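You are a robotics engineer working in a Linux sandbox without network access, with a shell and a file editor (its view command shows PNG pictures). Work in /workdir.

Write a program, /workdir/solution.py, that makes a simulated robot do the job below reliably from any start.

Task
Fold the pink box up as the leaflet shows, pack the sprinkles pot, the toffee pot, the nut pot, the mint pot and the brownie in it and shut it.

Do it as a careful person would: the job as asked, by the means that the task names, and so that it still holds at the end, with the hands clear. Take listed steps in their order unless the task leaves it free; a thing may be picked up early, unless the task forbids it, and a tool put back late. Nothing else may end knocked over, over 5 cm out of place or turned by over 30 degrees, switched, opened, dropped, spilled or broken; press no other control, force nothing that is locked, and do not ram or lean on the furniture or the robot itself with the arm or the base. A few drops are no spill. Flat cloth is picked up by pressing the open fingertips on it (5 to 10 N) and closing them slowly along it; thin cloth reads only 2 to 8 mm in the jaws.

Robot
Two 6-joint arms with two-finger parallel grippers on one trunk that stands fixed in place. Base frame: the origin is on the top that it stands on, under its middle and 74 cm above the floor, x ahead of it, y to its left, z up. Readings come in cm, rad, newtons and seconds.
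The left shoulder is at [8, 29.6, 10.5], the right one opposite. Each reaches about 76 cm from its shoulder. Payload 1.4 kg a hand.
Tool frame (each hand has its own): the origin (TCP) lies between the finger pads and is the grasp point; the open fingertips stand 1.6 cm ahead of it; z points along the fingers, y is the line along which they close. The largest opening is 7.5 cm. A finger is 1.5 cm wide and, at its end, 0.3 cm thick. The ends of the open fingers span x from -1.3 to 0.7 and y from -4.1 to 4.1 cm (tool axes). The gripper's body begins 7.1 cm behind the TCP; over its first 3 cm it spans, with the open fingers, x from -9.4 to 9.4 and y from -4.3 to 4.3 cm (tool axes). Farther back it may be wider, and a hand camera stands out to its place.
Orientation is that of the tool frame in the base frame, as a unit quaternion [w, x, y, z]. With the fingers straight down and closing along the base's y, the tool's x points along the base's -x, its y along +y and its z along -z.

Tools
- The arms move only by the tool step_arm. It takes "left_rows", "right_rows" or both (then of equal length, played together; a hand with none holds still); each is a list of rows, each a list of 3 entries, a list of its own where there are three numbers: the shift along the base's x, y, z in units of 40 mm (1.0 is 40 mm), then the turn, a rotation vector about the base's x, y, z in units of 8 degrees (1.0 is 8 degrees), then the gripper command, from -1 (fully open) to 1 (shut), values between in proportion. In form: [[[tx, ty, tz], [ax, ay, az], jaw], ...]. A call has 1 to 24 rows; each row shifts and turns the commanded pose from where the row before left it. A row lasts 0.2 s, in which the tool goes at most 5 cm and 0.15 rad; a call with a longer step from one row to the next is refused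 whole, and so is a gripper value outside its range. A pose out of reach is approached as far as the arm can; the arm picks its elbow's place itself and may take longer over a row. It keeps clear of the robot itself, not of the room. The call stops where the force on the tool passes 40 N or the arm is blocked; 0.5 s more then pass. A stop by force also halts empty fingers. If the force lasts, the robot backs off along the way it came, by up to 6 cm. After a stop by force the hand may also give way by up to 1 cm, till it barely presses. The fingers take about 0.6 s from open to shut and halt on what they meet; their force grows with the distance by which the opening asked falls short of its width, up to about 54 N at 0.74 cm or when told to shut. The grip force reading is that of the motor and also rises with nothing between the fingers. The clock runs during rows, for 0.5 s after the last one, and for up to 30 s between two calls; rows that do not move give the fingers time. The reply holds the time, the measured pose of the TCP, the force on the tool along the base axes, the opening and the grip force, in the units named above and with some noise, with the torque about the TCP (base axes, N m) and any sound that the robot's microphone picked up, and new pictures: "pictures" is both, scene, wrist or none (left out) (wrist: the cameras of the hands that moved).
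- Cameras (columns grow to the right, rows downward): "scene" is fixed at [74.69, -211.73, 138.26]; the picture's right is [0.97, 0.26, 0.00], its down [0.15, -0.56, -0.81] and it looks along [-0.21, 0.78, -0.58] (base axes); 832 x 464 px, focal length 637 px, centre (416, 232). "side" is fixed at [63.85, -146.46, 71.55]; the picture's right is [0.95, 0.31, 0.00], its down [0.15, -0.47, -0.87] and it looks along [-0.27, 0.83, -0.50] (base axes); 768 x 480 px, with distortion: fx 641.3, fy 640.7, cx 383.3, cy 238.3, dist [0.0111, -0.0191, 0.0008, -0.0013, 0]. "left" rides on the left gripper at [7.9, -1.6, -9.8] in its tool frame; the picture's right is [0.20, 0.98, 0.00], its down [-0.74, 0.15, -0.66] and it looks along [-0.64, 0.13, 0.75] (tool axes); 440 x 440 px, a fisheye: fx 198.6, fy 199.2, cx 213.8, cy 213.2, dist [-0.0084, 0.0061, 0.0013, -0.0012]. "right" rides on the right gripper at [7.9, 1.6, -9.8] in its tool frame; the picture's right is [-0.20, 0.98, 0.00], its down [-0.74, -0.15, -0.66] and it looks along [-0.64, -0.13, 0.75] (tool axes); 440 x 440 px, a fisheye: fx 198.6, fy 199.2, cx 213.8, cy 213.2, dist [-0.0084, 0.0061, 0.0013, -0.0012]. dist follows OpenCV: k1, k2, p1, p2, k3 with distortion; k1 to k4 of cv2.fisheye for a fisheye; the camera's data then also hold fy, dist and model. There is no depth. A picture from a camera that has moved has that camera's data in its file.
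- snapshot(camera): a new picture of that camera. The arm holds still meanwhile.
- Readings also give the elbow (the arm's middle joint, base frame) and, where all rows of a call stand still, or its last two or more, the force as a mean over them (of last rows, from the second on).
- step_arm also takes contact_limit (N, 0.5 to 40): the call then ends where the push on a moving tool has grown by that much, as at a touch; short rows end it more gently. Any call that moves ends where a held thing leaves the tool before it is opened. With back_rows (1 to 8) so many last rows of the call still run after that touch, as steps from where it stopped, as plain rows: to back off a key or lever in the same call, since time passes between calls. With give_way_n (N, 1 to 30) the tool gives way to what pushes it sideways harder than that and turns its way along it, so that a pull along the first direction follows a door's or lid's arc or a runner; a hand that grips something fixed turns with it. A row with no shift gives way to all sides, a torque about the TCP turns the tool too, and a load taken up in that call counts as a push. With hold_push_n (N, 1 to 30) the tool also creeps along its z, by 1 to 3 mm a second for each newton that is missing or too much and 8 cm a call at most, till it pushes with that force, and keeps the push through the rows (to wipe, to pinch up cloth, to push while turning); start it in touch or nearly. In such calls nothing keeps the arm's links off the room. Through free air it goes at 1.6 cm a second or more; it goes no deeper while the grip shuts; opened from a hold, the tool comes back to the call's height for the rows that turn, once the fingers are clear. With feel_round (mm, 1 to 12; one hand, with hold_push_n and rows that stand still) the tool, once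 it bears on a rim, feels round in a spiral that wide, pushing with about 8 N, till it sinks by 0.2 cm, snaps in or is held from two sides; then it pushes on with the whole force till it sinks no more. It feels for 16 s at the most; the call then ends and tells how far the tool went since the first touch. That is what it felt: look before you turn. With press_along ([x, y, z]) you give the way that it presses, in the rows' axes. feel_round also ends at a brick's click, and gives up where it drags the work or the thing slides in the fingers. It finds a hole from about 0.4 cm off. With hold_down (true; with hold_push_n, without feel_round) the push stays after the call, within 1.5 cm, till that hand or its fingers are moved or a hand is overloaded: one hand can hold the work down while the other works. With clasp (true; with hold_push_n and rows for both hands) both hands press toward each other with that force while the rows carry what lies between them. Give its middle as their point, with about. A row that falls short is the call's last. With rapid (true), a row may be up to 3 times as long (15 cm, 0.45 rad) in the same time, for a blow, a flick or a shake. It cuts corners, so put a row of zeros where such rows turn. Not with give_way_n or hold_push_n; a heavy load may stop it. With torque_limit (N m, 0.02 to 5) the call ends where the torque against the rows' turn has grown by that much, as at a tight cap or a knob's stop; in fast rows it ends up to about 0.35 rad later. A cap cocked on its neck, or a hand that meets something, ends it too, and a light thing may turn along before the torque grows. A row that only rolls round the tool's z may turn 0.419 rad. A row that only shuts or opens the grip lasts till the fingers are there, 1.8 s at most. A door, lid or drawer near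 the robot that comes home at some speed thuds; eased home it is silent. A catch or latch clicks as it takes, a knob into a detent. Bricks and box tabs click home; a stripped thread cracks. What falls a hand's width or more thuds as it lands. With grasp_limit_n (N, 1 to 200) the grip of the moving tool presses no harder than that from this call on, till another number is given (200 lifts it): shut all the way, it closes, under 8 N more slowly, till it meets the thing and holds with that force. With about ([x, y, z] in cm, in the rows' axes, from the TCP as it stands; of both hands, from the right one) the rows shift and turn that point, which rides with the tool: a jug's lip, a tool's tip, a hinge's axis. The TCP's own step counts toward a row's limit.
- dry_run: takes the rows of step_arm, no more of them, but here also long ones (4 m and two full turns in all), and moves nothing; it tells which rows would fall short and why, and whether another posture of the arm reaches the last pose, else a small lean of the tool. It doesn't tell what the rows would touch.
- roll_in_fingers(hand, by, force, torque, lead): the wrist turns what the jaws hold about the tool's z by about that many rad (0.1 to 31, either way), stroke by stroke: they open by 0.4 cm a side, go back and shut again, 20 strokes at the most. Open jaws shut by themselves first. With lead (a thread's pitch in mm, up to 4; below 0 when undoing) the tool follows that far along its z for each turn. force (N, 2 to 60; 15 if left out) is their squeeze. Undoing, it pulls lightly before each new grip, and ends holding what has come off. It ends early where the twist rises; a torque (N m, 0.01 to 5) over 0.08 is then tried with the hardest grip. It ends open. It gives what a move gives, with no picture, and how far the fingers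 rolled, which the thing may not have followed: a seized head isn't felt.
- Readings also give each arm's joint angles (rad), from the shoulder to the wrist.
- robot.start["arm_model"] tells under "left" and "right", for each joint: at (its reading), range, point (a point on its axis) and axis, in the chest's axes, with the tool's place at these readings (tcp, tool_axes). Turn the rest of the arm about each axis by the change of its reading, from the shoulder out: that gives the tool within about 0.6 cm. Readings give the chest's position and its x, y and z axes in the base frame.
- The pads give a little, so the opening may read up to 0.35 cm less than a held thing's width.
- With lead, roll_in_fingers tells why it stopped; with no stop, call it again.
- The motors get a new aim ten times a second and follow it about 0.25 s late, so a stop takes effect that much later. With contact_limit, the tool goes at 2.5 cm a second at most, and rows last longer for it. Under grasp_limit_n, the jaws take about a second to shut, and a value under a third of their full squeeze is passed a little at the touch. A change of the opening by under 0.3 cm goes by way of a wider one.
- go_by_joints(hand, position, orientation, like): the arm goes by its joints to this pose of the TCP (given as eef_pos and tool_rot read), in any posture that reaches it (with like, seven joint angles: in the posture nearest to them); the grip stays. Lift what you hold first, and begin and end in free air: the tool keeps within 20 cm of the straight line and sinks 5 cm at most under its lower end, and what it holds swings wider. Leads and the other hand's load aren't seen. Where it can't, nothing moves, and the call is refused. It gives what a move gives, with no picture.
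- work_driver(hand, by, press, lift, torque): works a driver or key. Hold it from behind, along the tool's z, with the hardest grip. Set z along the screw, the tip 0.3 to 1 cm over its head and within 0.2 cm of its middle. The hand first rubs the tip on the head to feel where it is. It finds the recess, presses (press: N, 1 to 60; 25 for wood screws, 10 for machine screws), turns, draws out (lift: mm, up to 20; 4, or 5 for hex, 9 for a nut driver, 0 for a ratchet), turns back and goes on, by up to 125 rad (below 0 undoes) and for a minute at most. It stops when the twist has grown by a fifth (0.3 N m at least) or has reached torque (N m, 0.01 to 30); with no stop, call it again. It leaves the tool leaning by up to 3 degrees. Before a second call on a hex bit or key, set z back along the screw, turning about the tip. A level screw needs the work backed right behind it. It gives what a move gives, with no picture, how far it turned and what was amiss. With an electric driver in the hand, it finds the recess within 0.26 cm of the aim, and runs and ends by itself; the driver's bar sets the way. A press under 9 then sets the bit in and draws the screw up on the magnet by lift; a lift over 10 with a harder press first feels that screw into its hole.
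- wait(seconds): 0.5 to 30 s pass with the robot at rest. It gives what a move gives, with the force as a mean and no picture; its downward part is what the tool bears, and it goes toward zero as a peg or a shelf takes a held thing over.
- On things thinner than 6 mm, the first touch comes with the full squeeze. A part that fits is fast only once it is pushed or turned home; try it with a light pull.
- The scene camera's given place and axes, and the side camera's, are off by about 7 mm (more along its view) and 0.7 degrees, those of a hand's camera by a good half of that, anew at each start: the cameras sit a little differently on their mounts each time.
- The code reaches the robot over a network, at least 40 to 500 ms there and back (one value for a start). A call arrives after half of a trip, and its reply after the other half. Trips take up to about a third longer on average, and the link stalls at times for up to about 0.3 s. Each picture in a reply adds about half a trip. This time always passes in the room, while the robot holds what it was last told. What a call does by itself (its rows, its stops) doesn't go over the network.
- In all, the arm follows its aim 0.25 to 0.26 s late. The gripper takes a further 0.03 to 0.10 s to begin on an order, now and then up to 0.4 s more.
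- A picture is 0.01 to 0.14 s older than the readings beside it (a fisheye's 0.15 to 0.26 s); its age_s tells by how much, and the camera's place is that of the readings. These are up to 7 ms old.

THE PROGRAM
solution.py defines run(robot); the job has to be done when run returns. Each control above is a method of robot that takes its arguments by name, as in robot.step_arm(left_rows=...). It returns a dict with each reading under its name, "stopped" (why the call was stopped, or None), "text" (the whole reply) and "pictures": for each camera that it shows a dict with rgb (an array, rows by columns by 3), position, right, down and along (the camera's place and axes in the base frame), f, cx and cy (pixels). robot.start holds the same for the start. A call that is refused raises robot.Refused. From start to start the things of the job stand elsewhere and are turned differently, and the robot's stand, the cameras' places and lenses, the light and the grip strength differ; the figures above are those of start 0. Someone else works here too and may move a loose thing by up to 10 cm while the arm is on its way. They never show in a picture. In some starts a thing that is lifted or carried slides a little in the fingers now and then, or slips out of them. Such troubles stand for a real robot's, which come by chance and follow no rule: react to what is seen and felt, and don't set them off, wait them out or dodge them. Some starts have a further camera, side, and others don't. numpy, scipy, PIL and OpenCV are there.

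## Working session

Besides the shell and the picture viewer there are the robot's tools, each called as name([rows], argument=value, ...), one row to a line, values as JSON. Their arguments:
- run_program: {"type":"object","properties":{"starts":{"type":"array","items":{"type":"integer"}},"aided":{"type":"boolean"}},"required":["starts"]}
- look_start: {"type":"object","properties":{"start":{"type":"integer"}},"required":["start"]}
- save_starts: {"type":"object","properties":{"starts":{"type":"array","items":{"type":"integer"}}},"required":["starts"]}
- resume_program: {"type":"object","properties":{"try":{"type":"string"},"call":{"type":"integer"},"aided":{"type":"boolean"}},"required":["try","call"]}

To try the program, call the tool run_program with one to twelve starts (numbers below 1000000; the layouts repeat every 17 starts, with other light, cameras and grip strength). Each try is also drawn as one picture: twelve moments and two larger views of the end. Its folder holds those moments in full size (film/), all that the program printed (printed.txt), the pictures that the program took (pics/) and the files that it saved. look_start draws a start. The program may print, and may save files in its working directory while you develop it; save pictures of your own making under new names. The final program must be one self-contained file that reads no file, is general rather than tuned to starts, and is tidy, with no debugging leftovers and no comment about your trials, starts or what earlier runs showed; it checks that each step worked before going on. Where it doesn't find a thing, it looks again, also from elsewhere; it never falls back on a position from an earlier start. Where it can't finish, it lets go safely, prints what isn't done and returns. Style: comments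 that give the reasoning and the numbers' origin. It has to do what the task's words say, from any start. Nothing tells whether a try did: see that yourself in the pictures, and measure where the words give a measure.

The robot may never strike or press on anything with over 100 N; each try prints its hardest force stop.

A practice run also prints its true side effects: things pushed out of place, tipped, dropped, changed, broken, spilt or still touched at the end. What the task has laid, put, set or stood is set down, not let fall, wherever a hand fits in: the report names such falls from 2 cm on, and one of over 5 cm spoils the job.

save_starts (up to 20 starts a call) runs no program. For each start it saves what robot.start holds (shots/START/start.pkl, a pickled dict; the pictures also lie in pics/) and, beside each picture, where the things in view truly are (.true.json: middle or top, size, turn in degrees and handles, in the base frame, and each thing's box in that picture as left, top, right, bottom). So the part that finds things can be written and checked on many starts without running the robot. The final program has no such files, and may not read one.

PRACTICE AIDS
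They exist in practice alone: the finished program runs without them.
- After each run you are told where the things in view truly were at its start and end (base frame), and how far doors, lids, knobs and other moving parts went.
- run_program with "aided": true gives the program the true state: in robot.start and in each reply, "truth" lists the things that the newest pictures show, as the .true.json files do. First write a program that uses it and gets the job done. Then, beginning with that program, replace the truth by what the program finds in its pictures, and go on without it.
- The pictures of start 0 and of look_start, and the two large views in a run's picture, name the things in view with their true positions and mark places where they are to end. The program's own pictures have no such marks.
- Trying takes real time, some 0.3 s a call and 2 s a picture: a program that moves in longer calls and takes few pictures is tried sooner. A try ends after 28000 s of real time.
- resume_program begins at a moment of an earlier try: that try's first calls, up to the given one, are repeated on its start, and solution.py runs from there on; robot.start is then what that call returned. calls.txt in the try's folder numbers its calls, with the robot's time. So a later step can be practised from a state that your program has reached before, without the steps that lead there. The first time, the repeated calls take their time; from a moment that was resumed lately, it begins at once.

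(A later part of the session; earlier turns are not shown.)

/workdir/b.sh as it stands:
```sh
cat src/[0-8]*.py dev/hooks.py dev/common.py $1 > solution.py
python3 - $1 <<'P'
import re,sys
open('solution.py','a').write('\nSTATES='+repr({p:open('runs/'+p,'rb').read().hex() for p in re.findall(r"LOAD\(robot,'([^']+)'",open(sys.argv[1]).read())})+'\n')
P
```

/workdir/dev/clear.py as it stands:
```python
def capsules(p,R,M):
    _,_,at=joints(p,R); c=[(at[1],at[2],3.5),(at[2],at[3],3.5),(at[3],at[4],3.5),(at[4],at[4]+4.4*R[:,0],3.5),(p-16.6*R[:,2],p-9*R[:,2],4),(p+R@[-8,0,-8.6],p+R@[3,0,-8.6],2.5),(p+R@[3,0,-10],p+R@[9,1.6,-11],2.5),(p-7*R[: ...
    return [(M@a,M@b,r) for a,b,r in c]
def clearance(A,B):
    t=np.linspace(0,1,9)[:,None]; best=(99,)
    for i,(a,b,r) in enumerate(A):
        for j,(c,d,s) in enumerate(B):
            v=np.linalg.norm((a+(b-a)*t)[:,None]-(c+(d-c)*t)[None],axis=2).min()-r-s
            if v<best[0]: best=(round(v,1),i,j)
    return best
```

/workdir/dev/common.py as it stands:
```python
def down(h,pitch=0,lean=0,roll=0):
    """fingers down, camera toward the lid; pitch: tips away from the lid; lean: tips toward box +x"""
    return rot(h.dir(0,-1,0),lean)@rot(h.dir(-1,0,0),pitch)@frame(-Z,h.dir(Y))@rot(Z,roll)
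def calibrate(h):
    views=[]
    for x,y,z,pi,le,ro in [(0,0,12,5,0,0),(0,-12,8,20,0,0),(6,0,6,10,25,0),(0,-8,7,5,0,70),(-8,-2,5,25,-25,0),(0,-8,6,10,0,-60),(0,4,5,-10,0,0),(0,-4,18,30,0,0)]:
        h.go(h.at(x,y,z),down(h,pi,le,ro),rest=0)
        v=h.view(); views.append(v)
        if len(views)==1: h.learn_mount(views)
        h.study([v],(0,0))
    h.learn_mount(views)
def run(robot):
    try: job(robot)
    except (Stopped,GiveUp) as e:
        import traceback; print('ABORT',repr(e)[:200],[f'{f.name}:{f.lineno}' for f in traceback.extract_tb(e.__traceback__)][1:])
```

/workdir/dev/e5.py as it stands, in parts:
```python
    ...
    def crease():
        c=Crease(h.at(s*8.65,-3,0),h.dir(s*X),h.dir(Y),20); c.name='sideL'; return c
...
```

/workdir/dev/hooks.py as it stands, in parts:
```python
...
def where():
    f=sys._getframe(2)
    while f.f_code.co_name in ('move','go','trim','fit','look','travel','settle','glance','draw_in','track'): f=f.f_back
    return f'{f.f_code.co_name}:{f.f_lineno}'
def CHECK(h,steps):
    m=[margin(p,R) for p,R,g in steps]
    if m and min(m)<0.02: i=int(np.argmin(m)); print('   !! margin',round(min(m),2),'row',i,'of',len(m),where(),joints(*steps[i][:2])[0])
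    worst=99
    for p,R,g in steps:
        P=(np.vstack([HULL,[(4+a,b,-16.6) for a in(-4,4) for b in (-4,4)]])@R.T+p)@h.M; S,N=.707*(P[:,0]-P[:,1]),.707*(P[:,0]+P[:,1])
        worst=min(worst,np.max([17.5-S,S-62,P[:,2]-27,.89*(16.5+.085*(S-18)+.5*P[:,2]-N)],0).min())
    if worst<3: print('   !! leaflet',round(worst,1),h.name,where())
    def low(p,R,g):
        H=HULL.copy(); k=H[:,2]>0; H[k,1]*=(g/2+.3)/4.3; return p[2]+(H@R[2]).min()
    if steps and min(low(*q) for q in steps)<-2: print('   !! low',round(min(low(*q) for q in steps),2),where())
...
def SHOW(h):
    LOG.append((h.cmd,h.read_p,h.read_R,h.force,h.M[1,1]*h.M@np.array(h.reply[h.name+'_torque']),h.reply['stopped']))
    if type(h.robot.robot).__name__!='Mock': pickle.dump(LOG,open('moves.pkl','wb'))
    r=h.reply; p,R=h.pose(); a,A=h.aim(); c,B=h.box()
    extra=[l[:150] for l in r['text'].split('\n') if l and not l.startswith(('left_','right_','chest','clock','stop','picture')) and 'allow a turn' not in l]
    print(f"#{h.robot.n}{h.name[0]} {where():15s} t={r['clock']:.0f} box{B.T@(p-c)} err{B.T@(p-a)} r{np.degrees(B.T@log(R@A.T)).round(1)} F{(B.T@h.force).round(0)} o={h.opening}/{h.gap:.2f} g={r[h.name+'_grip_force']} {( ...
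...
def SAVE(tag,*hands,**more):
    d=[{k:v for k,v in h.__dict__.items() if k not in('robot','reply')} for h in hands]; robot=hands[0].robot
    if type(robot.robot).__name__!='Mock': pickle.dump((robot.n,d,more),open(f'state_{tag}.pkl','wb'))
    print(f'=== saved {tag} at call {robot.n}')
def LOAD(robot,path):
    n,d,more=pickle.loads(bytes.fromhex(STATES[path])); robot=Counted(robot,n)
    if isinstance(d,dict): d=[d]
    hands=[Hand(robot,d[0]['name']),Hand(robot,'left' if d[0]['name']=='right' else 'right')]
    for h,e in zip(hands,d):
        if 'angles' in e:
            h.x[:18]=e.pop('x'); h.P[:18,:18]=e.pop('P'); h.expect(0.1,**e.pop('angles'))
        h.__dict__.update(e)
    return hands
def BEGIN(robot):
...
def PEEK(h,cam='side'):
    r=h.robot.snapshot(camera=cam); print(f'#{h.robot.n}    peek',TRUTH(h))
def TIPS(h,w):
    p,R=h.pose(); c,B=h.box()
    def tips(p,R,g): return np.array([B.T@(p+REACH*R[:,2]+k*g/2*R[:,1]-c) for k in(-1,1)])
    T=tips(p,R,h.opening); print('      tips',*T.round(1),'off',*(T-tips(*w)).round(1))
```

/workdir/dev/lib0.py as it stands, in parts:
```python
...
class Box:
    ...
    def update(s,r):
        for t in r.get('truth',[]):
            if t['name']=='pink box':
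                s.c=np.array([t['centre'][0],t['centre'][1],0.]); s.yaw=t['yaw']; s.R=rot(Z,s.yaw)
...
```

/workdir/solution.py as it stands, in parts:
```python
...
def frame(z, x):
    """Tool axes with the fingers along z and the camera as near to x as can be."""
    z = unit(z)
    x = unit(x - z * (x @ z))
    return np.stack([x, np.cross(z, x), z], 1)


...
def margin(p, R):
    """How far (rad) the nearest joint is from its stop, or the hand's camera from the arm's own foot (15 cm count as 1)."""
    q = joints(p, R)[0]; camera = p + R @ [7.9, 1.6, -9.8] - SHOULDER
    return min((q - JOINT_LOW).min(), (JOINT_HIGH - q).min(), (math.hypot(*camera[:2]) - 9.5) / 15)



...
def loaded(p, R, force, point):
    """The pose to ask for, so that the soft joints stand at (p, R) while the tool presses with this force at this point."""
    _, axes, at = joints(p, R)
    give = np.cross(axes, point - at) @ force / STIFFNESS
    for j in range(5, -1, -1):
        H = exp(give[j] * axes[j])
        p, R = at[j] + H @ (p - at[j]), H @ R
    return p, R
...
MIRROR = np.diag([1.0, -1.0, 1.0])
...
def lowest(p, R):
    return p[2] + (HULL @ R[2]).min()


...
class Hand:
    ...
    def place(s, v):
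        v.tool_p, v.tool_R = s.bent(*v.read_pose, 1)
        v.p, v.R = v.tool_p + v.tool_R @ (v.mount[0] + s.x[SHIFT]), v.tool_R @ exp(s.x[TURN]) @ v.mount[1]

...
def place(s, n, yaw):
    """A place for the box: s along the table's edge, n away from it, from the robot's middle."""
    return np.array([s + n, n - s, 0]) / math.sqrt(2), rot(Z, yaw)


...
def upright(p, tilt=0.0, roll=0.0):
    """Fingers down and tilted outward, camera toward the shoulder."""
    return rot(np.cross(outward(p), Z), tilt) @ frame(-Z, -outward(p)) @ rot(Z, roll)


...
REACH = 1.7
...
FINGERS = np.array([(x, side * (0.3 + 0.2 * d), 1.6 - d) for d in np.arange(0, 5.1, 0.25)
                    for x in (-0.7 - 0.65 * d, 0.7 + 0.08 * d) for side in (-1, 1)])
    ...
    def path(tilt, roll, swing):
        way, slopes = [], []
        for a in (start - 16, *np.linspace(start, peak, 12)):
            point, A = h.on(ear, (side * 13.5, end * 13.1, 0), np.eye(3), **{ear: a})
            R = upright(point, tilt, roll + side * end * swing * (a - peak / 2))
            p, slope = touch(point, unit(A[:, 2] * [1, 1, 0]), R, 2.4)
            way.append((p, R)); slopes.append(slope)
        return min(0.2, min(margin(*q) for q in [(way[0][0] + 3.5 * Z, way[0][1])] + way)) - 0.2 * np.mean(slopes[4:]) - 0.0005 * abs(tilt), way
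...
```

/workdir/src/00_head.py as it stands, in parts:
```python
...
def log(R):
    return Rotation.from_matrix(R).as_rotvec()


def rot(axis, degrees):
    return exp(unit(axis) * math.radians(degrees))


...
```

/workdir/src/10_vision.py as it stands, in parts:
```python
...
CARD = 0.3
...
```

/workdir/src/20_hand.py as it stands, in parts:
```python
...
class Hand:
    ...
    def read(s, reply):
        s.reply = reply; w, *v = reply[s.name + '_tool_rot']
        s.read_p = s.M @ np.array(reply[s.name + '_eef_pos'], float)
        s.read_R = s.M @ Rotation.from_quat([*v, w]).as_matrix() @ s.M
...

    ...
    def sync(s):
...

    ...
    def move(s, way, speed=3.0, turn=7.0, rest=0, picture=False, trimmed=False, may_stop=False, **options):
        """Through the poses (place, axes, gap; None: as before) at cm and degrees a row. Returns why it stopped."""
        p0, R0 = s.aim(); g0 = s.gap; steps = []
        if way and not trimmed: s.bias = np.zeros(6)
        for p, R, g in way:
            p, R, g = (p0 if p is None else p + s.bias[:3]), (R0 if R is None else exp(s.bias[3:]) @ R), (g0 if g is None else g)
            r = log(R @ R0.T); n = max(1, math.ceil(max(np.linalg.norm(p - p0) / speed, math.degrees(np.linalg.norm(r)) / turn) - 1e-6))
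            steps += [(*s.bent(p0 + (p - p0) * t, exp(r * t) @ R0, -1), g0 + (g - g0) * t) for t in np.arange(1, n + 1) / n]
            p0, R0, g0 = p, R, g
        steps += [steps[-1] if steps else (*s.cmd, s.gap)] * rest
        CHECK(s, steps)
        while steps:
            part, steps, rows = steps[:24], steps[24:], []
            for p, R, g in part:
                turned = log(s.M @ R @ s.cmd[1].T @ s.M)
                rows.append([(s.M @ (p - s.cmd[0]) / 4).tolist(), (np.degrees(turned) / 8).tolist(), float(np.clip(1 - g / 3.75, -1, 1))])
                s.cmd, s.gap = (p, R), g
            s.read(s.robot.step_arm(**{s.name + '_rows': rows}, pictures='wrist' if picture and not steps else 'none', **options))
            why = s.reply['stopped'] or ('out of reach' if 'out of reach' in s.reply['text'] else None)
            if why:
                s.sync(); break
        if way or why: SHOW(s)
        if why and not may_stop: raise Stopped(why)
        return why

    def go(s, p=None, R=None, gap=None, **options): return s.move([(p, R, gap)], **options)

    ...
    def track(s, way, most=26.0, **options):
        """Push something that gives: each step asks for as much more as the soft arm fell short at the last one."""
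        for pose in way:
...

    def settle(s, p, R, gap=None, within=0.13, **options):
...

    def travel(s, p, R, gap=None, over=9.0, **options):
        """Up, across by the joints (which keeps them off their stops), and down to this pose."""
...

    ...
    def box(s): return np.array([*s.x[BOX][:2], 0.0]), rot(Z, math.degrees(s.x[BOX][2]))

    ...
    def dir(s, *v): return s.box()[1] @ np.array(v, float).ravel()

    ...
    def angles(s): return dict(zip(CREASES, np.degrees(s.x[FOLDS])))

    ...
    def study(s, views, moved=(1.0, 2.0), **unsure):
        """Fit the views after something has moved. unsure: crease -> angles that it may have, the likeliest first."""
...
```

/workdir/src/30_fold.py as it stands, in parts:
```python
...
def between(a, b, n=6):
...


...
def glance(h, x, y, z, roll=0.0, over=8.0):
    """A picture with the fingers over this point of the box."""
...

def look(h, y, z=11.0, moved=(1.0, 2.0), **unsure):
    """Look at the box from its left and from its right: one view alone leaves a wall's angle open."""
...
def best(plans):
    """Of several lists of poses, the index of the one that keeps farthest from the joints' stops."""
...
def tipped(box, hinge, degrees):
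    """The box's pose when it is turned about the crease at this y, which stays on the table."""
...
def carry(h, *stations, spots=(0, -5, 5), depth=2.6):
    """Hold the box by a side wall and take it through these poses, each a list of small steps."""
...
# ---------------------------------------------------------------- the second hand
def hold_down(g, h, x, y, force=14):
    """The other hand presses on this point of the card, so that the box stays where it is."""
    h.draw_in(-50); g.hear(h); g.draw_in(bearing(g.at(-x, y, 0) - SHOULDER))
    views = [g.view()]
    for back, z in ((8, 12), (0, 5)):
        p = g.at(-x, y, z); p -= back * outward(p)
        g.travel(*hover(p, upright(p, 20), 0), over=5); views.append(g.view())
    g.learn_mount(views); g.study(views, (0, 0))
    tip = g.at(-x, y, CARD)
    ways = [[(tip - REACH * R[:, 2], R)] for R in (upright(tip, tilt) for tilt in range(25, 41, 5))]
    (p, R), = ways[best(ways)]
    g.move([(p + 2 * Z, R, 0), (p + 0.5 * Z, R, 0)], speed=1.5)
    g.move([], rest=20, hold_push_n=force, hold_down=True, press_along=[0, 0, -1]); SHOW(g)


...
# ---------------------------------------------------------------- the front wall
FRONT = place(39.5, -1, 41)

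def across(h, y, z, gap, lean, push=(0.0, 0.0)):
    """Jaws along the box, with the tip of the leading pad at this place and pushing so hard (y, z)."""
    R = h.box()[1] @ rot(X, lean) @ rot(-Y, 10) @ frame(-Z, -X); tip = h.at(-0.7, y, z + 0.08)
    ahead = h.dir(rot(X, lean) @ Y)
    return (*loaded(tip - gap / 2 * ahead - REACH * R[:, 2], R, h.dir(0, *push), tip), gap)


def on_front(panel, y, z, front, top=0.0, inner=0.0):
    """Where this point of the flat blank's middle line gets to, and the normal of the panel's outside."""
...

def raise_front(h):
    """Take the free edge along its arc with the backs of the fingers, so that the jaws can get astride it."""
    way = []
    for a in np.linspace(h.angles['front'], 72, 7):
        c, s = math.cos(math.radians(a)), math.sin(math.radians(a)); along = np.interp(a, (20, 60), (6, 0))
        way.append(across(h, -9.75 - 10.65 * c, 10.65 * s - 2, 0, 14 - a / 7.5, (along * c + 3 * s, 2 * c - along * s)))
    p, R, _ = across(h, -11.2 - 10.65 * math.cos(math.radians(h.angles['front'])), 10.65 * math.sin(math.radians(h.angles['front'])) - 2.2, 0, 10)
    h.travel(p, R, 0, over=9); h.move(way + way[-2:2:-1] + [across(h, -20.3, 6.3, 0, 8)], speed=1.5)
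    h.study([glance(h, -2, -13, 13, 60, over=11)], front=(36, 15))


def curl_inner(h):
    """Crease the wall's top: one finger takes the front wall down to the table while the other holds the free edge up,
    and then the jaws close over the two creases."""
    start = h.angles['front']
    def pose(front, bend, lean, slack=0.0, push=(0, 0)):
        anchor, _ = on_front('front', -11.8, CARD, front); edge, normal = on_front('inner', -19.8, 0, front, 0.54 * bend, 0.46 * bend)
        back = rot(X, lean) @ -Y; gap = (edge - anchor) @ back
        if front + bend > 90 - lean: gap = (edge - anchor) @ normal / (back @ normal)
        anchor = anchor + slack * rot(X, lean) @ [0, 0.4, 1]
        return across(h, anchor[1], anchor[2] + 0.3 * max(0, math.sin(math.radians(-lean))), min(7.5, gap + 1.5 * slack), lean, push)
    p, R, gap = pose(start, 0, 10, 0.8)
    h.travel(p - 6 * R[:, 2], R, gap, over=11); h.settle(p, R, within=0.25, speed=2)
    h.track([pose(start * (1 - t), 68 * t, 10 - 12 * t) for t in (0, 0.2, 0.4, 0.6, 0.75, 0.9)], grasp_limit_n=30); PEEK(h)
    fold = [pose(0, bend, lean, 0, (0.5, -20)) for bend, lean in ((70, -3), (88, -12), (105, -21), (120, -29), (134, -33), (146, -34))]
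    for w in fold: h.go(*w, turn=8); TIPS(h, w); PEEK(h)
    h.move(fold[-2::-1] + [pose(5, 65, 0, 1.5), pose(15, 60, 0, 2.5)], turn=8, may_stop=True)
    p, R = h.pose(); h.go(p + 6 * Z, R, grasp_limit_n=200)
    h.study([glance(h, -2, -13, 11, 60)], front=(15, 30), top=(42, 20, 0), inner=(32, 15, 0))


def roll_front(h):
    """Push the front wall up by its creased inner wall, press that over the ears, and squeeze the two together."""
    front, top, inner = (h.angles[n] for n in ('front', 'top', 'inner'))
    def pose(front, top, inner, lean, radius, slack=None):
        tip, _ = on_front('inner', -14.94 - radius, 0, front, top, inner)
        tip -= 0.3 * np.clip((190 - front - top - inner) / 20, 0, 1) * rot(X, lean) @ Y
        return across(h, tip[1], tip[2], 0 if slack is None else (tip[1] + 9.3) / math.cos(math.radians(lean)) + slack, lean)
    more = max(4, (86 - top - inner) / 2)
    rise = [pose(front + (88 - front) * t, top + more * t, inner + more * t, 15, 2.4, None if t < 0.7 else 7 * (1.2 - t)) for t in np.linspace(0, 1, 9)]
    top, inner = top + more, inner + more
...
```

View /tmp/m.png

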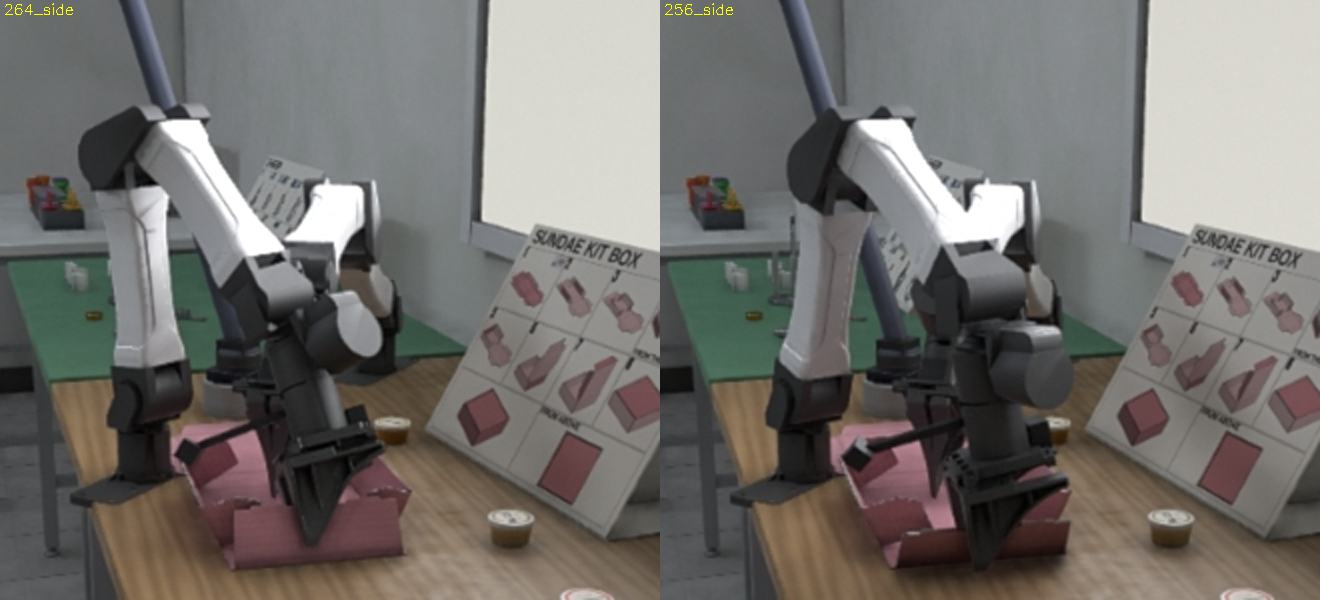

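```bash
cd /workdir && python3 - <<'E'
import re
s=open('src/30_fold.py').read()
i=s.index('def raise_front(h):')
s=s[:i]+'''def raise_front(h):
    """Take the free edge along its arc with the backs of the fingers, so that the jaws can get astride it."""
    way = []
    for a in np.linspace(h.angles['front'], 80, 8):
        c, s = math.cos(math.radians(a)), math.sin(math.radians(a)); along = np.interp(a, (20, 60), (6, 0))
        way.append(across(h, -9.75 - 10.65 * c, 10.65 * s - 2, 0, 14 - a / 7.5, (along * c + 3 * s, 2 * c - along * s)))
    p, R, _ = across(h, -11.2 - 10.65 * math.cos(math.radians(h.angles['front'])), 10.65 * math.sin(math.radians(h.angles['front'])) - 2.2, 0, 10)
    h.travel(p, R, 0, over=9); h.move(way + way[-2:2:-1] + [across(h, -20.3, 6.3, 0, 8)], speed=1.5)
    h.study([glance(h, -2, -13, 13, 60, over=11)], front=(32, 15))


def curl_inner(h):
    """Crease the wall's top: one finger takes the front wall down to the table while the other holds the free edge up,
    and then the jaws close over the crease."""
    start = h.angles['front']
    def pose(front, bend, lean, slack=0.0):
        anchor, _ = on_front('front', -11.3, CARD, front); edge, _ = on_front('inner', -19.8, 0, front, 0.7 * bend, 0.3 * bend)
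        gap = (edge - anchor) @ rot(X, lean) @ -Y
        anchor = anchor + slack * rot(X, lean) @ [0, 0.4, 1]
        return across(h, anchor[1], anchor[2], min(7.5, gap + 1.5 * slack), lean)
    p, R, gap = pose(start, 0, 12, 0.8)
    h.travel(p - 6 * R[:, 2], R, gap, over=11); h.settle(p, R, within=0.25, speed=2)
    h.track([pose(start * (1 - t), 64 * t, 12 - 14 * t) for t in (0, 0.2, 0.4, 0.6, 0.75, 0.9)], grasp_limit_n=30); PEEK(h)
    fold = [across(h, -11.3, CARD + 0.3 * math.sin(math.radians(lean)), gap, -lean, (0.5, -14))
            for lean, gap in ((3, 5.6), (9, 4.9), (15, 4.2), (20, 3.5), (24, 2.9), (25, 2.4))]
    for w in fold: h.go(*w, turn=8); TIPS(h, w); PEEK(h)
    h.move(fold[-2::-1] + [pose(5, 65, 0, 1.5), pose(15, 60, 0, 2.5)], turn=8, may_stop=True)
    p, R = h.pose(); h.go(p + 6 * Z, R, grasp_limit_n=200)
    h.study([glance(h, -2, -13, 11, 60)], front=(15, 30, 0), top=(62, 40, 15), inner=(3,))


def roll_front(h):
    """One pad raises the wall by its fold; the other then hooks the free edge, and takes it down over the ears."""
    front, top, inner = (h.angles[n] for n in ('front', 'top', 'inner'))
    def hook(front, top, inner, lean, squeeze, depth=1.2):
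        ahead, down = rot(X, lean) @ Y, rot(X, lean) @ -Z
        tip = on_front('inner', -19.8, CARD / 2, front, top, inner)[0] + depth * down
        fold, normal = on_front('front', -14.27, 0, front)
        gap = max((tip - fold) @ ahead, (tip - fold) @ normal / (ahead @ normal)) - squeeze
        return across(h, tip[1], tip[2], gap, lean)
    def prop(front, lean):
        fold, _ = on_front('front', -14.27, 0, front); down = rot(X, lean) @ -Z
        tip = fold + min(1.3, (fold[2] - 0.25) / -down[2]) * down + 7.4 * rot(X, lean) @ Y
        return across(h, tip[1], tip[2], 7.4, lean)
    rise = [prop(a, np.interp(a, (30, 80), (20, 34))) for a in np.linspace(front, 80, 8)]
    over = []
    for total in np.linspace(84 + top + inner, 232, 9):
        wall = np.interp(total, (170, 200), (84, 90)); bend = total - wall
        over.append(hook(wall, min(90, bend - inner), max(inner, bend - 90), np.clip(0.62 * (205 - total), 0, 34), 0.3, np.interp(total, (205, 232), (1.2, 0.6))))
    p, R, _ = rise[0]; p = p + h.dir(0, -0.7, 0)
    h.travel(p - 5 * R[:, 2], R, 7.4, over=10); h.settle(p + 0.2 * Z, R, within=0.25, speed=2)
    for w in rise + over: h.track([w]); PEEK(h)
    h.go(*across(h, -8.2, 1.2, 1.1, 0)[:2], 0, speed=0.6, rest=3, grasp_limit_n=35); PEEK(h)
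    h.go(None, None, 3, grasp_limit_n=200); p, R = h.pose(); h.go(p + 6 * Z, R); PEEK(h)
'''
open('src/30_fold.py','w').write(s)
s=open('src/20_hand.py').read()
s=s.replace('''                turned = log(s.M @ R @ s.cmd[1].T @ s.M)
''','''                turned = log(s.M @ R @ s.cmd[1].T @ s.M)
                # The jaws make a change of under 0.3 cm by way of a wider opening, which would let go.
                if abs(g - s.gap) < 0.33 and 0 < g < 7.4: g = s.gap
''')
open('src/20_hand.py','w').write(s)
s=open('dev/hooks.py').read()
s=s.replace('''def CHECK(h,steps):
''',open('dev/clear.py').read()+'''LAST={}
def CHECK(h,steps):
    o=LAST.get('left' if h.name=='right' else 'right')
    if o and steps:
        c=min(clearance(capsules(p,R,h.M),o) for p,R,g in steps[::2]+steps[-1:])
        if c[0]<5: print('   !! other arm',*c,where())
    if steps: LAST[h.name]=capsules(*steps[-1][:2],h.M)
''')
s=s.replace('''        h.__dict__.update(e)
''','''        h.__dict__.update(e); LAST[h.name]=capsules(*h.cmd,h.M)
''')
open('dev/hooks.py','w').write(s)
E
cat > dev/e1.py <<'E'
def job(robot):
    h,g=LOAD(robot,'042_start3/state_d.pkl')
    g.sync(); p,R=g.pose(); g.go(p+1.5*Z,R); g.go(p+1.5*Z+g.dir(-0.5,3,0),R); g.go(p+0.6*Z+g.dir(-0.5,3,0),R)
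    g.move([], rest=20, hold_push_n=18, hold_down=True, press_along=[0, 0, -1]); SHOW(g)
    raise_front(h)
    SAVE('a',h,g)
    curl_inner(h)
    SAVE('b',h,g)
    roll_front(h)
    SAVE('c',h,g)
E
sh b.sh dev/e1.py && python3 dev/mock.py 3 2>&1 | head -30
```

```text
   !! other arm 3.7 0 5 raise_front:817
   !! other arm 3.7 0 5 raise_front:817
   !! other arm 4.6 0 5 raise_front:818
   !! other arm 4.9 0 5 curl_inner:831
   !! other arm 4.7 0 5 curl_inner:831
   !! other arm 4.7 0 5 curl_inner:832
   !! other arm 4.9 0 5 curl_inner:832
   !! other arm 4.7 0 5 roll_front:860
   !! margin 0.01 row 20 of 21 roll_front:860 [-0.44  0.52  1.39  1.52  1.31 -1.22]
   !! other arm 4.6 0 5 roll_front:860
   !! other arm 4.7 0 5 roll_front:861
   !! other arm 4.8 0 5 roll_front:861
   !! other arm 4.8 0 5 roll_front:861
   !! other arm 4.7 0 5 roll_front:861
   !! other arm 4.6 0 5 roll_front:861
   !! other arm 4.5 0 5 roll_front:861
   !! margin -0.02 row 0 of 1 roll_front:861 [-0.39  0.51  1.51  1.55  1.24 -1.19]
   !! other arm 4.4 0 5 roll_front:861
   !! margin -0.07 row 0 of 1 roll_front:861 [-0.39  0.52  1.49  1.61  1.22 -1.2 ]
   !! other arm 4.4 0 5 roll_front:861
   !! margin -0.11 row 0 of 1 roll_front:861 [-0.39  0.53  1.48  1.65  1.2  -1.21]
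   !! other arm 4.2 0 5 roll_front:861
   !! margin -0.1 row 0 of 1 roll_front:861 [-0.4   0.56  1.48  1.63  1.21 -1.22]
   !! other arm 4.8 0 5 roll_front:861
mock done
```

```bash
cd /workdir && cat > dev/s_front.py <<'E'
import sys; sys.path.insert(0,'.')
from solution import *
def key(box,pitch):
    c,B=box; out=[]
    for y,z,gap,lean,push in [(-21.5,0.8,0,12,(0,0)),(-19.7,0.8,0,12,(6,0)),(-11.6,8.5,0,3,(3,0)),(-20.3,6.3,0,8,(0,0)),(-10.5,8,7.5,12,(0,0)),(-11.3,.4,2.4,-25,(0.5,-14)),(-7.2,7,7.4,20,(0,0)),(-3.4,8,7.4,34,(0,0)),(-2.5,3.5,6,10,(0,0)),(-8.2,7,3,0,(0,0))]:
        R=B@rot(X,lean)@rot(-Y,pitch)@frame(-Z,-X); tip=c+B@[-.7,y,z]; ahead=B@rot(X,lean)@Y
        out.append(loaded(tip-gap/2*ahead-REACH*R[:,2],R,B@[0,*push],tip))
    return out
def helper(box,x,y,tilt,roll):
    c,B=box; tip=MIRROR@(c+B@[x,y,.3]); R=upright(tip,tilt,roll); return tip-REACH*R[:,2],R
def free(box):
    c,B=box; P=c+np.array([(12.6,15,0),(12.6,30,0),(11,-11,0),(8.7,-20,0),(7,36,0),(12.6,22,0)])@B.T
    S,N=.707*(P[:,0]-P[:,1]),.707*(P[:,0]+P[:,1])
    return np.max([17-S,16.5+.085*(S-18)-N],0).min()
res=[]
for s in range(30,50,3):
  for n in range(-10,8,2):
    for yaw in range(5,60,6):
        b=place(s,n,yaw)
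        if free(b)<2: continue
        for pitch in (5,12,20):
            K=key(b,pitch); m=min(margin(*k) for k in K)
            if m<0.04: continue
            for hy in (3.5,6):
                for tilt in (25,35,45):
                    H=helper(b,-1.2,hy,tilt,0); mh=margin(*H)
                    if mh<0.08: continue
                    G=capsules(*H,MIRROR); cl=min(clearance(capsules(*k,np.eye(3)),G) for k in K)
                    res.append((round(min(m*60,cl[0]),1),s,n,yaw,pitch,hy,tilt,round(m,2),round(mh,2),float(cl[0]),cl[1:],round(float(free(b)),1)))
res.sort(reverse=True)
for r in res[:30]: print([float(x) if isinstance(x,np.floating) else x for x in r])
E
time python3 dev/s_front.py
```

```text
[6.6, 30, 4, 47, 20, 6, 45, 0.28, 1.0, 6.6, (3, 5), 2.4]
[6.5, 36, -4, 29, 20, 6, 45, 0.17, 1.39, 6.5, (3, 5), 2.4]
[6.5, 36, -6, 23, 20, 6, 45, 0.11, 1.35, 6.5, (3, 5), 2.8]
[6.5, 33, 0, 41, 20, 6, 45, 0.21, 1.21, 6.5, (3, 5), 3.0]
[6.5, 30, 2, 47, 20, 6, 45, 0.2, 1.05, 6.5, (2, 5), 2.4]
[6.5, 30, 0, 47, 20, 6, 45, 0.13, 1.1, 6.5, (3, 5), 4.1]
[6.4, 39, -2, 35, 20, 6, 45, 0.12, 1.28, 6.4, (3, 5), 2.4]
[6.4, 39, -4, 29, 20, 6, 45, 0.14, 1.24, 6.4, (3, 5), 2.6]
[6.4, 36, 0, 41, 20, 6, 45, 0.16, 1.34, 6.4, (2, 5), 2.1]
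[6.4, 36, -2, 35, 20, 6, 45, 0.17, 1.38, 6.4, (2, 5), 2.1]
[6.4, 36, -4, 35, 20, 6, 45, 0.14, 1.37, 6.4, (3, 5), 4.1]
[6.4, 36, -4, 29, 12, 6, 45, 0.13, 1.39, 6.4, (3, 5), 2.4]
[6.4, 33, 2, 47, 20, 6, 45, 0.19, 1.18, 6.4, (2, 5), 2.4]
[6.4, 33, 0, 47, 20, 6, 45, 0.17, 1.23, 6.4, (3, 5), 4.4]
[6.4, 33, -2, 41, 20, 6, 45, 0.17, 1.26, 6.4, (2, 5), 5.0]
[6.4, 33, -2, 35, 12, 6, 45, 0.14, 1.24, 6.4, (3, 5), 3.5]
[6.4, 30, 2, 53, 20, 6, 45, 0.2, 1.07, 6.4, (3, 5), 3.7]
[6.3, 36, 2, 47, 20, 6, 45, 0.13, 1.31, 6.3, (2, 5), 2.7]
[6.3, 36, 0, 47, 20, 6, 45, 0.11, 1.37, 6.3, (3, 5), 4.3]
[6.3, 36, -2, 41, 20, 6, 45, 0.13, 1.4, 6.3, (2, 5), 4.1]
[6.3, 36, -2, 35, 12, 6, 45, 0.12, 1.38, 6.3, (2, 5), 2.1]
[6.3, 36, -6, 23, 12, 6, 45, 0.13, 1.35, 6.3, (0, 5), 2.8]
[6.3, 33, 2, 53, 20, 6, 45, 0.14, 1.2, 6.3, (3, 5), 4.0]
[6.3, 33, 0, 41, 12, 6, 45, 0.15, 1.21, 6.3, (2, 5), 3.0]
[6.3, 33, -2, 47, 20, 6, 45, 0.14, 1.28, 6.3, (3, 5), 6.4]
[6.3, 33, -2, 41, 12, 6, 45, 0.13, 1.26, 6.3, (3, 5), 5.0]
[6.3, 33, -4, 35, 12, 6, 45, 0.11, 1.3, 6.3, (2, 5), 3.9]
[6.3, 30, 4, 47, 12, 6, 45, 0.2, 1.0, 6.3, (2, 5), 2.4]
[6.3, 30, 2, 47, 12, 6, 45, 0.18, 1.05, 6.3, (3, 5), 2.4]
[6.3, 30, 0, 53, 20, 6, 45, 0.18, 1.12, 6.3, (2, 5), 5.7]
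real	0m38.357s
user	0m38.443s
sys	0m0.090s
```

```bash
cd /workdir && sed -i 's/for tilt in (25,35,45):/for tilt,roll in ((35,0),(35,50),(35,-50),(45,60),(45,-60)):/; s/helper(b,-1.2,hy,tilt,0)/helper(b,-1.2,hy,tilt,roll)/; s/pitch,hy,tilt,round/pitch,hy,tilt,roll,round/; s/for hy in (3.5,6)/for hy in (6,)/; s/range(30,50,3)/range(33,43,3)/; s/(5,12,20)/(14,)/; s/m<0.04/m<0.1/' dev/s_front.py && cat >> dev/s_front.py <<'E'
print()
for r in [r for r in res if r[7]==0][:12]: print([float(x) if isinstance(x,np.floating) else x for x in r])
E
python3 dev/s_front.py | cut -c1-90
```

```text
[8.7, 33, 0, 41, 14, 6, 45, 60, 0.16, 1.08, 8.7, (5, 5), 3.0]
[8.4, 33, -2, 41, 14, 6, 45, 60, 0.14, 1.08, 8.4, (5, 5), 5.0]
[8.3, 36, -4, 29, 14, 6, 45, 60, 0.14, 1.07, 9.3, (0, 4), 2.4]
[8.1, 36, -6, 23, 14, 6, 45, 60, 0.14, 1.07, 8.3, (0, 4), 2.8]
[8.1, 33, 2, 47, 14, 6, 45, 60, 0.14, 1.08, 8.1, (5, 5), 2.4]
[7.8, 36, -2, 35, 14, 6, 45, 60, 0.13, 1.07, 9.2, (7, 7), 2.1]
[7.8, 33, 2, 47, 14, 6, 45, -60, 0.14, 1.08, 7.8, (0, 5), 2.4]
[7.7, 33, -2, 35, 14, 6, 45, 60, 0.13, 1.08, 9.2, (7, 7), 3.5]
[7.6, 33, 0, 47, 14, 6, 45, 60, 0.13, 1.08, 7.7, (5, 5), 4.4]
[7.2, 36, -4, 29, 14, 6, 35, 50, 0.14, 1.13, 7.2, (2, 5), 2.4]
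[7.2, 36, -6, 23, 14, 6, 35, 50, 0.14, 1.11, 7.2, (0, 4), 2.8]
[7.0, 33, 0, 41, 14, 6, 45, -60, 0.16, 1.08, 7.0, (0, 5), 3.0]
[6.9, 33, -4, 41, 14, 6, 45, 60, 0.12, 1.08, 8.1, (5, 5), 5.9]
[6.8, 36, -2, 35, 14, 6, 35, 50, 0.13, 1.15, 6.8, (3, 5), 2.1]
[6.7, 36, 0, 41, 14, 6, 45, 60, 0.11, 1.08, 8.8, (5, 5), 2.1]
[6.7, 33, -2, 35, 14, 6, 35, 50, 0.13, 1.21, 6.7, (2, 5), 3.5]
[6.5, 36, -6, 29, 14, 6, 45, 60, 0.11, 1.07, 7.8, (0, 4), 4.4]
[6.5, 36, -6, 29, 14, 6, 35, 50, 0.11, 1.1, 6.6, (0, 4), 4.4]
[6.5, 33, 0, 47, 14, 6, 45, -60, 0.13, 1.08, 6.5, (0, 5), 4.4]
[6.5, 33, -2, 47, 14, 6, 45, 60, 0.11, 1.08, 7.4, (5, 5), 6.4]
[6.4, 36, -4, 35, 14, 6, 45, 60, 0.11, 1.07, 8.8, (0, 4), 4.1]
[6.4, 36, -4, 35, 14, 6, 35, 50, 0.11, 1.12, 6.6, (3, 5), 4.1]
[6.3, 36, 0, 41, 14, 6, 35, 50, 0.11, 1.17, 6.3, (2, 5), 2.1]
[6.3, 33, 0, 41, 14, 6, 35, 50, 0.16, 1.23, 6.3, (3, 5), 3.0]
[6.3, 33, -2, 35, 14, 6, 45, -60, 0.13, 1.08, 6.3, (0, 5), 3.5]
[6.2, 36, -8, 23, 14, 6, 45, 60, 0.1, 1.07, 6.8, (0, 4), 4.1]
[6.2, 33, -4, 35, 14, 6, 45, 60, 0.1, 1.08, 9.1, (5, 5), 3.9]
[6.2, 33, -4, 35, 14, 6, 35, 50, 0.1, 1.19, 6.5, (2, 5), 3.9]
[6.2, 33, -6, 35, 14, 6, 45, 60, 0.1, 1.07, 8.1, (0, 4), 5.9]
[6.2, 33, -6, 35, 14, 6, 35, 50, 0.1, 1.16, 6.3, (3, 5), 5.9]

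[4.4, 33, -2, 35, 14, 6, 35, 0, 0.13, 1.16, 4.4, (3, 5), 3.5]
[4.3, 36, -2, 35, 14, 6, 35, 0, 0.13, 1.09, 4.3, (3, 5), 2.1]
[4.3, 36, -4, 29, 14, 6, 35, 0, 0.14, 1.07, 4.3, (3, 5), 2.4]
[4.3, 36, -6, 23, 14, 6, 35, 0, 0.14, 1.04, 4.3, (3, 5), 2.8]
[4.3, 33, 2, 47, 14, 6, 35, 0, 0.14, 1.18, 4.3, (2, 5), 2.4]
[4.3, 33, 0, 47, 14, 6, 35, 0, 0.13, 1.16, 4.3, (2, 5), 4.4]
[4.3, 33, 0, 41, 14, 6, 35, 0, 0.16, 1.17, 4.3, (2, 5), 3.0]
[4.3, 33, -2, 47, 14, 6, 35, 0, 0.11, 1.14, 4.3, (3, 5), 6.4]
[4.3, 33, -2, 41, 14, 6, 35, 0, 0.14, 1.15, 4.3, (2, 5), 5.0]
[4.3, 33, -4, 41, 14, 6, 35, 0, 0.12, 1.12, 4.3, (3, 5), 5.9]
[4.3, 33, -4, 35, 14, 6, 35, 0, 0.1, 1.13, 4.3, (2, 5), 3.9]
[4.2, 36, 0, 41, 14, 6, 35, 0, 0.11, 1.11, 4.2, (2, 5), 2.1]
```

```bash
cd /workdir && sed -n '/^def job/,/^STATES/p' runs/042_start3/solution.py | cut -c1-250 | head -30; python3 - <<'E'
import sys; sys.path.insert(0,'.')
from solution import *
c,B=place(35,-3,36)
for x in (-1.2,0,1):
  for roll in (55,-55):
    tip=MIRROR@(c+B@[x,6,.3]); R=upright(tip,42,roll); P=((tip-REACH*R[:,2]+FINGERS@R.T)@MIRROR-c)@B
    k=P[:,1]>8.5; print(x,roll,P[k,0].min(),P[k,0].max(),P[k,2].min(),P[k,2].max(), lowest(tip-REACH*R[:,2],R), ((tip-REACH*R[:,2]+R@[7.9,1.6,-9.8])@MIRROR-c)@B)
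E
```

```text
def job(robot):
    h,g=LOAD(robot,'032_start3/state_a.pkl')
    for side in (-1,1): fold_side(h,side)
    SAVE('a',h,g)
    carry(h,between(h.box(),EARS)); look(h,-2,moved=(1.5,3),sideL=(78,),sideR=(78,))
    hold_down(g,h,2,28); h.study([glance(h,0,0,11,60)])
    SAVE('b',h,g)
    for side,end,peak in ((-1,1,150),(1,1,150),(-1,-1,120),(1,-1,120)): fold_ear(h,side,end,peak)
    let_go(g)
    SAVE('c',h,g)
    to=place(52,-2,37)
    carry(h,between(h.box(),to,3),[tipped(to,-9.15,a) for a in (10,20)],[tipped(to,-9.15,a) for a in (30,44)],[tipped(to,-9.15,a) for a in (30,15,0)],spots=(-5.5,),depth=3.5)
    look(h,-4,moved=(1.5,4),sideL=(72,),sideR=(72,),front=(15,0),earFL=(65,),earFR=(65,))
    carry(h,between(h.box(),FRONT)); h.study([glance(h,0,-2,11,60)],(1.5,3))
    hold_down(g,h,-1.5,3.5,18)
    h.study([glance(h,-2,-13,11,60)],front=(15,))
    SAVE('d',h,g)
    roll_front(h)
    SAVE('e',h,g)

STATES={'032_start3/state_a.pkl': '800495850e0000000000004b4d7d94288c046e616d65948c057269676874948c014d948c166e756d70792e5f636f72652e6d756c74696172726179948c0c5f7265636f6e7374727563749493948c056e756d7079948c076e6461727261799493944b0085944301629487945
-1.2 55 -1.598409514018469 0.48603365524899395 1.448262989181216 4.380416921744858 -2.056914727609323 [-4.05 18.18  6.69]
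-1.2 -55 -3.8771481821248552 0.7720679969915414 1.749671529564445 4.89348331177344 -2.056914727609323 [ 8.62 14.9   4.94]
0 55 -0.45142973677577247 1.5959037775695055 1.448262989181216 4.380416921744858 -2.056914727609323 [-3.1  18.11  6.69]
0 -55 -2.7564046906373667 1.8843821989122729 1.5989672593728304 4.89348331177344 -2.056914727609323 [ 9.64 15.1   4.94]
1 55 0.5038539446074211 2.519107422158803 1.448262989181216 4.380416921744858 -2.056914727609323 [-2.31 18.06  6.69]
1 -55 -1.8225590821612174 2.8095585206633693 1.5989672593728304 4.89348331177344 -2.056914727609323 [10.48 15.27  4.94]
```

```bash
cd /workdir && python3 - <<'E'
s=open('src/30_fold.py').read()
s=s.replace("def hold_down(g, h, x, y, force=14):","def hold_down(g, h, x, y, force=14, tilt=30, roll=0):")
s=s.replace('''    ways = [[(tip - REACH * R[:, 2], R)] for R in (upright(tip, tilt) for tilt in range(25, 41, 5))]
    (p, R), = ways[best(ways)]
    g.move([(p + 2 * Z, R, 0), (p + 0.5 * Z, R, 0)], speed=1.5)
''','''    R = upright(tip, tilt, roll); p = tip - REACH * R[:, 2]
    g.move([(p + 5.5 * Z, R, 0), (p + 0.5 * Z, R, 0)], speed=1.5)
''')
s=s.replace("FRONT = place(39.5, -1, 41)","FRONT = place(35, -3, 36)").replace("rot(-Y, 10) @ frame(-Z, -X)","rot(-Y, 14) @ frame(-Z, -X)")
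open('src/30_fold.py','w').write(s)
E
cat > dev/e1.py <<'E'
def job(robot):
    h,g=LOAD(robot,'042_start3/state_c.pkl')
    to=place(52,-2,37)
    carry(h,between(h.box(),to,3),[tipped(to,-9.15,a) for a in (10,20)],[tipped(to,-9.15,a) for a in (30,46)],[tipped(to,-9.15,a) for a in (30,15,0)],spots=(-5.5,),depth=3.5)
    look(h,-4,moved=(1.5,4),sideL=(72,),sideR=(72,),front=(15,0),earFL=(65,),earFR=(65,))
    carry(h,between(h.box(),FRONT)); h.study([glance(h,0,-6,11,60)],(1.5,3))
    hold_down(g,h,-0.8,6,18,42,55)
    h.study([glance(h,-2,-13,11,60)],front=(15,))
    SAVE('a',h,g)
    raise_front(h)
    SAVE('b',h,g)
    curl_inner(h)
    SAVE('c',h,g)
    roll_front(h)
    SAVE('d',h,g)
E
sh b.sh dev/e1.py && python3 dev/mock.py 3 2>&1 | head -30
```

```text
mock done
```

resume_program(try="042_start3", call=161, aided=true)

```text
start 3: the program ran to its end; ended at 446 s after 45 calls; force stops 0; side effects: kit box is still touched; kit box right back ear is still touched; picture: runs/044_start3/film.png
truly, at the start (base frame, cm): pink box middle [28.0, -39.6, 0.2], turned 65.0 degrees; sprinkles pot middle [63.9, -45.2, 1.4], turned -133.0 degrees; pink box inside top [27.8, -39.6, 0.3], turned 65.0 degrees; toffee pot middle [25.9, -4.9, 1.4], turned -165.0 degrees; nut pot middle [50.9, -29.2, 1.4], turned 129.0 degrees; mint pot middle [53.1, -51.7, 1.4], turned 152.0 degrees; brownie middle [54.9, -60.0, 1.2], turned -46.0 degrees; pink box left side middle [23.2, -49.8, 0.2], turned to 0.0 degrees (shut 90.0, open 0.0); pink box left back ear middle [12.6, -44.8, 0.2], turned to 0.0 degrees (shut 90.0, open 0.0); black shaft seal middle [28.3, 15.6, 0.7], turned -43.0 degrees; pink box left front ear middle [33.8, -54.8, 0.2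], turned to -0.0 degrees (shut 90.0, open 0.0); pink box back wall middle [17.4, -34.6, 0.2], turned to -0.0 degrees (shut 90.0, open 0.0); pink box left lid wing middle [2.6, -39.0, 0.2], turned to 0.0 degrees (shut 90.0, open 0.0); pink box front wall middle [38.6, -44.6, 0.2], turned to -0.0 degrees (shut 90.0, open 0.0); pink box lid middle [7.2, -29.9, 0.2], turned to 0.0 degrees (shut 90.0, open 0.0); pink box wall top middle [41.2, -45.9, 0.2], turned to -0.0 degrees (shut 90.0, open 0.0)
truly, at the end (base frame, cm): pink box middle [23.8, -29.3, 0.2], turned 37.0 degrees; sprinkles pot middle [63.9, -45.2, 1.4], turned -133.0 degrees; pink box inside top [23.7, -29.2, 0.3], turned 37.0 degrees; toffee pot middle [24.3, -1.3, 1.4], turned 155.0 degrees; nut pot middle [50.9, -29.2, 1.4], turned 129.0 degrees; mint pot middle [54.5, -53.9, 1.4], turned 149.0 degrees; brownie middle [54.9, -60.0, 1.2], turned -46.0 degrees; pink box inner wall middle [34.0, -42.6, 2.8], turned to -0.5 degrees (shut 90.0, open 0.0); pink box wall top middle [32.6, -40.9, 1.0], turned to 34.4 degrees (shut 90.0, open 0.0); pink box front wall middle [30.9, -38.6, 0.4], turned to 6.4 degrees (shut 90.0, open 0.0); pink box left back ear middle [12.7, -25.8, 3.3], turned to 73.8 degrees (shut 90.0, open 0.0); pink box left front ear middle [24.6, -41.6, 3.3], turned to 62.2 degrees (shut 90.0, open 0.0); pink box back wall middle [16.7, -20.0, 0.2], turned to 0.1 degrees (shut 90.0, open 0.0); pink box left side middle [16.4, -35.0, 2.6], turned to 75.1 degrees (shut 90.0, open 0.0); pink box right front ear middle [34.9, -33.8, 2.8], turned to 60.6 degrees (shut 90.0, open 0.0); pink box right back ear middle [23.2, -18.9, 2.8], turned to 92.7 degrees (shut 90.0, open 0.0)
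truly, parts that move: pink box left side turns from 90 (shut) to 0 (open) degrees: 0 at the start, 0 to 138.4 on the way, 75.1 at the end; pink box left back ear turns from 90 (shut) to 0 (open) degrees: 0 at the start, -7 to 144.1 on the way, 73.8 at the end; pink box left front ear turns from 90 (shut) to 0 (open) degrees: -0 at the start, -7.7 to 123.5 on the way, 62.2 at the end; pink box back wall turns from 90 (shut) to 0 (open) degrees: -0 at the start, -14.6 to 7.7 on the way, 0.1 at the end; pink box left lid wing turns from 90 (shut) to 0 (open) degrees: 0 at the start, 0 to 1.3 on the way, 1.3 at the end; pink box front wall turns from 90 (shut) to 0 (open) degrees: -0 at the start, -0 to 43 on the way, 6.4 at the end; pink box lid turns from 90 (shut) to 0 (open) degrees: 0 at the start, -0.1 to 0.2 on the way, -0.1 at the end; pink box wall top turns from 90 (shut) to 0 (open) degrees: -0 at the start, -0 to 34.4 on the way, 34.4 at the end
] r[-0.6 -0.4 -0.6] F[ 0.  2. -1.] o=7.5/7.50 g=0.0  
#189l hold_down:746   t=401 box[-2.18 13.02 11.25] err[ 0.32 -0.31 -0.73] r[-0.7 -0.7 -0.1] F[-2.  4. -2.] o=7.5/7.50 g=0.0  
#191l hold_down:746   t=404 box[0.78 6.43 3.57] err[-0.01  0.39 -1.4 ] r[ 1.5  0.3 -0.2] F[ 3. -5.  0.] o=7.5/7.50 g=0.2  
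#192    fit l 189/257+251/362 104/109+191/280 68/73+141/204 box[22.8 28. ] 141.8  | T: BOX[22.9,-28.5,0.2] 38 tilt0 earBL=74 earBR=73 earFL=62 earFR=61 front=17 sideL=76 sideR=72
#193l hold_down:750   t=409 box[0.7  6.94 1.65] err[ 0.39 -0.13 -0.37] r[-0.3 -0.4  0.1] F[0. 0. 4.] o=0.0/0.00 g=44.1  
#194l hold_down:751   t=414 box[2.96 4.52 0.81] err[ 2.65 -2.54 -1.21] r[-8.5 -7.3  1.4] F[ 1.  4. 18.] o=0.0/0.00 g=43.8  
#195r job:979         t=417 box[ -2.06 -12.99  11.09] err[-0.07  0.03  0.09] r[-0.2 -0.2  0.7] F[-2.  3. -2.] o=7.47/7.50 g=0.1  
#196    fit r 86/87+93/171 box[ 24.3 -29.1] 37.7 front=6~0.5 | T: BOX[23.4,-29.7,0.2] 37 tilt0 earBL=74 earBR=87 earFL=62 earFR=60 front=5 sideL=75
=== saved a at call 196
#197r raise_front:816 t=423 box[ -1.71 -21.06   1.7 ] err[-0.61  1.04  1.14] r[ 1.9  1.5 -0.6] F[-0. -1. 21.] o=0.03/0.00 g=43.4  
#199r raise_front:816 t=430 box[ -1.05 -20.52   8.19] err[0.06 0.02 0.18] r[-0.1 -0.7 -0.5] F[-1.  3. -1.] o=0.03/0.00 g=44.0  
#200r raise_front:817 t=435 box[ -2.11 -12.84  13.18] err[-0.12  0.18  0.18] r[ 0.6 -0.1  1. ] F[ 1. -2.  0.] o=7.49/7.50 g=0.1  
#201    fit r 74/95+89/208 box[ 24.7 -28.9] 37.9 front=14~0.8 | T: BOX[23.8,-29.4,0.2] 37 tilt0 earBL=74 earBR=93 earFL=62 front=7 sideL=75 sideR=89 top=34
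=== saved b at call 201
#202r curl_inner:830  t=441 box[ -2.87 -16.16   8.62] err[-0.32  0.13  0.36] r[-0.1  0.6 -0.5] F[0. 1. 1.] o=7.49/7.50 g=0.1  
#203r curl_inner:830  t=443 box[ -1.56 -14.99   2.95] err[-0.45  0.09  0.38] r[0.2 0.5 0.5] F[-0. -0.  1.] o=7.49/7.50 g=0.0  
#204r curl_inner:830  t=444 box[ -1.16 -15.21   2.59] err[-0.51 -0.04  0.4 ] r[-0.2  0.7  0.5] F[-2. -1.  5.] o=7.49/7.50 g=0.0  
#205r curl_inner:831  t=444 box[ -1.2  -15.17   2.37] err[-0.61  0.03  1.05] r[-0.8  1.1  0.3] F[-2.  1. 25.] o=7.48/7.50 g=0.1  
      tips [ -0.8 -18.5   0. ] [ -0.8 -11.2   1.5] off [-0.1  0.   0.7] [-0.1  0.   0.6]
#206r curl_inner:831  t=446 box[ -1.29 -14.89   1.92] err[-0.8   0.35  1.14] r[0.3 1.5 0. ] F[-2.  1. 27.] o=7.47/7.50 g=0.0  
      tips [ -0.9 -18.3  -0.4] [ -0.9 -10.9   1. ] off [-0.2  0.4  0. ] [-0.2  0.3  0.2]
ABORT Stopped('the card does not give') ['job:983', 'curl_inner:831', 'track:465']
```

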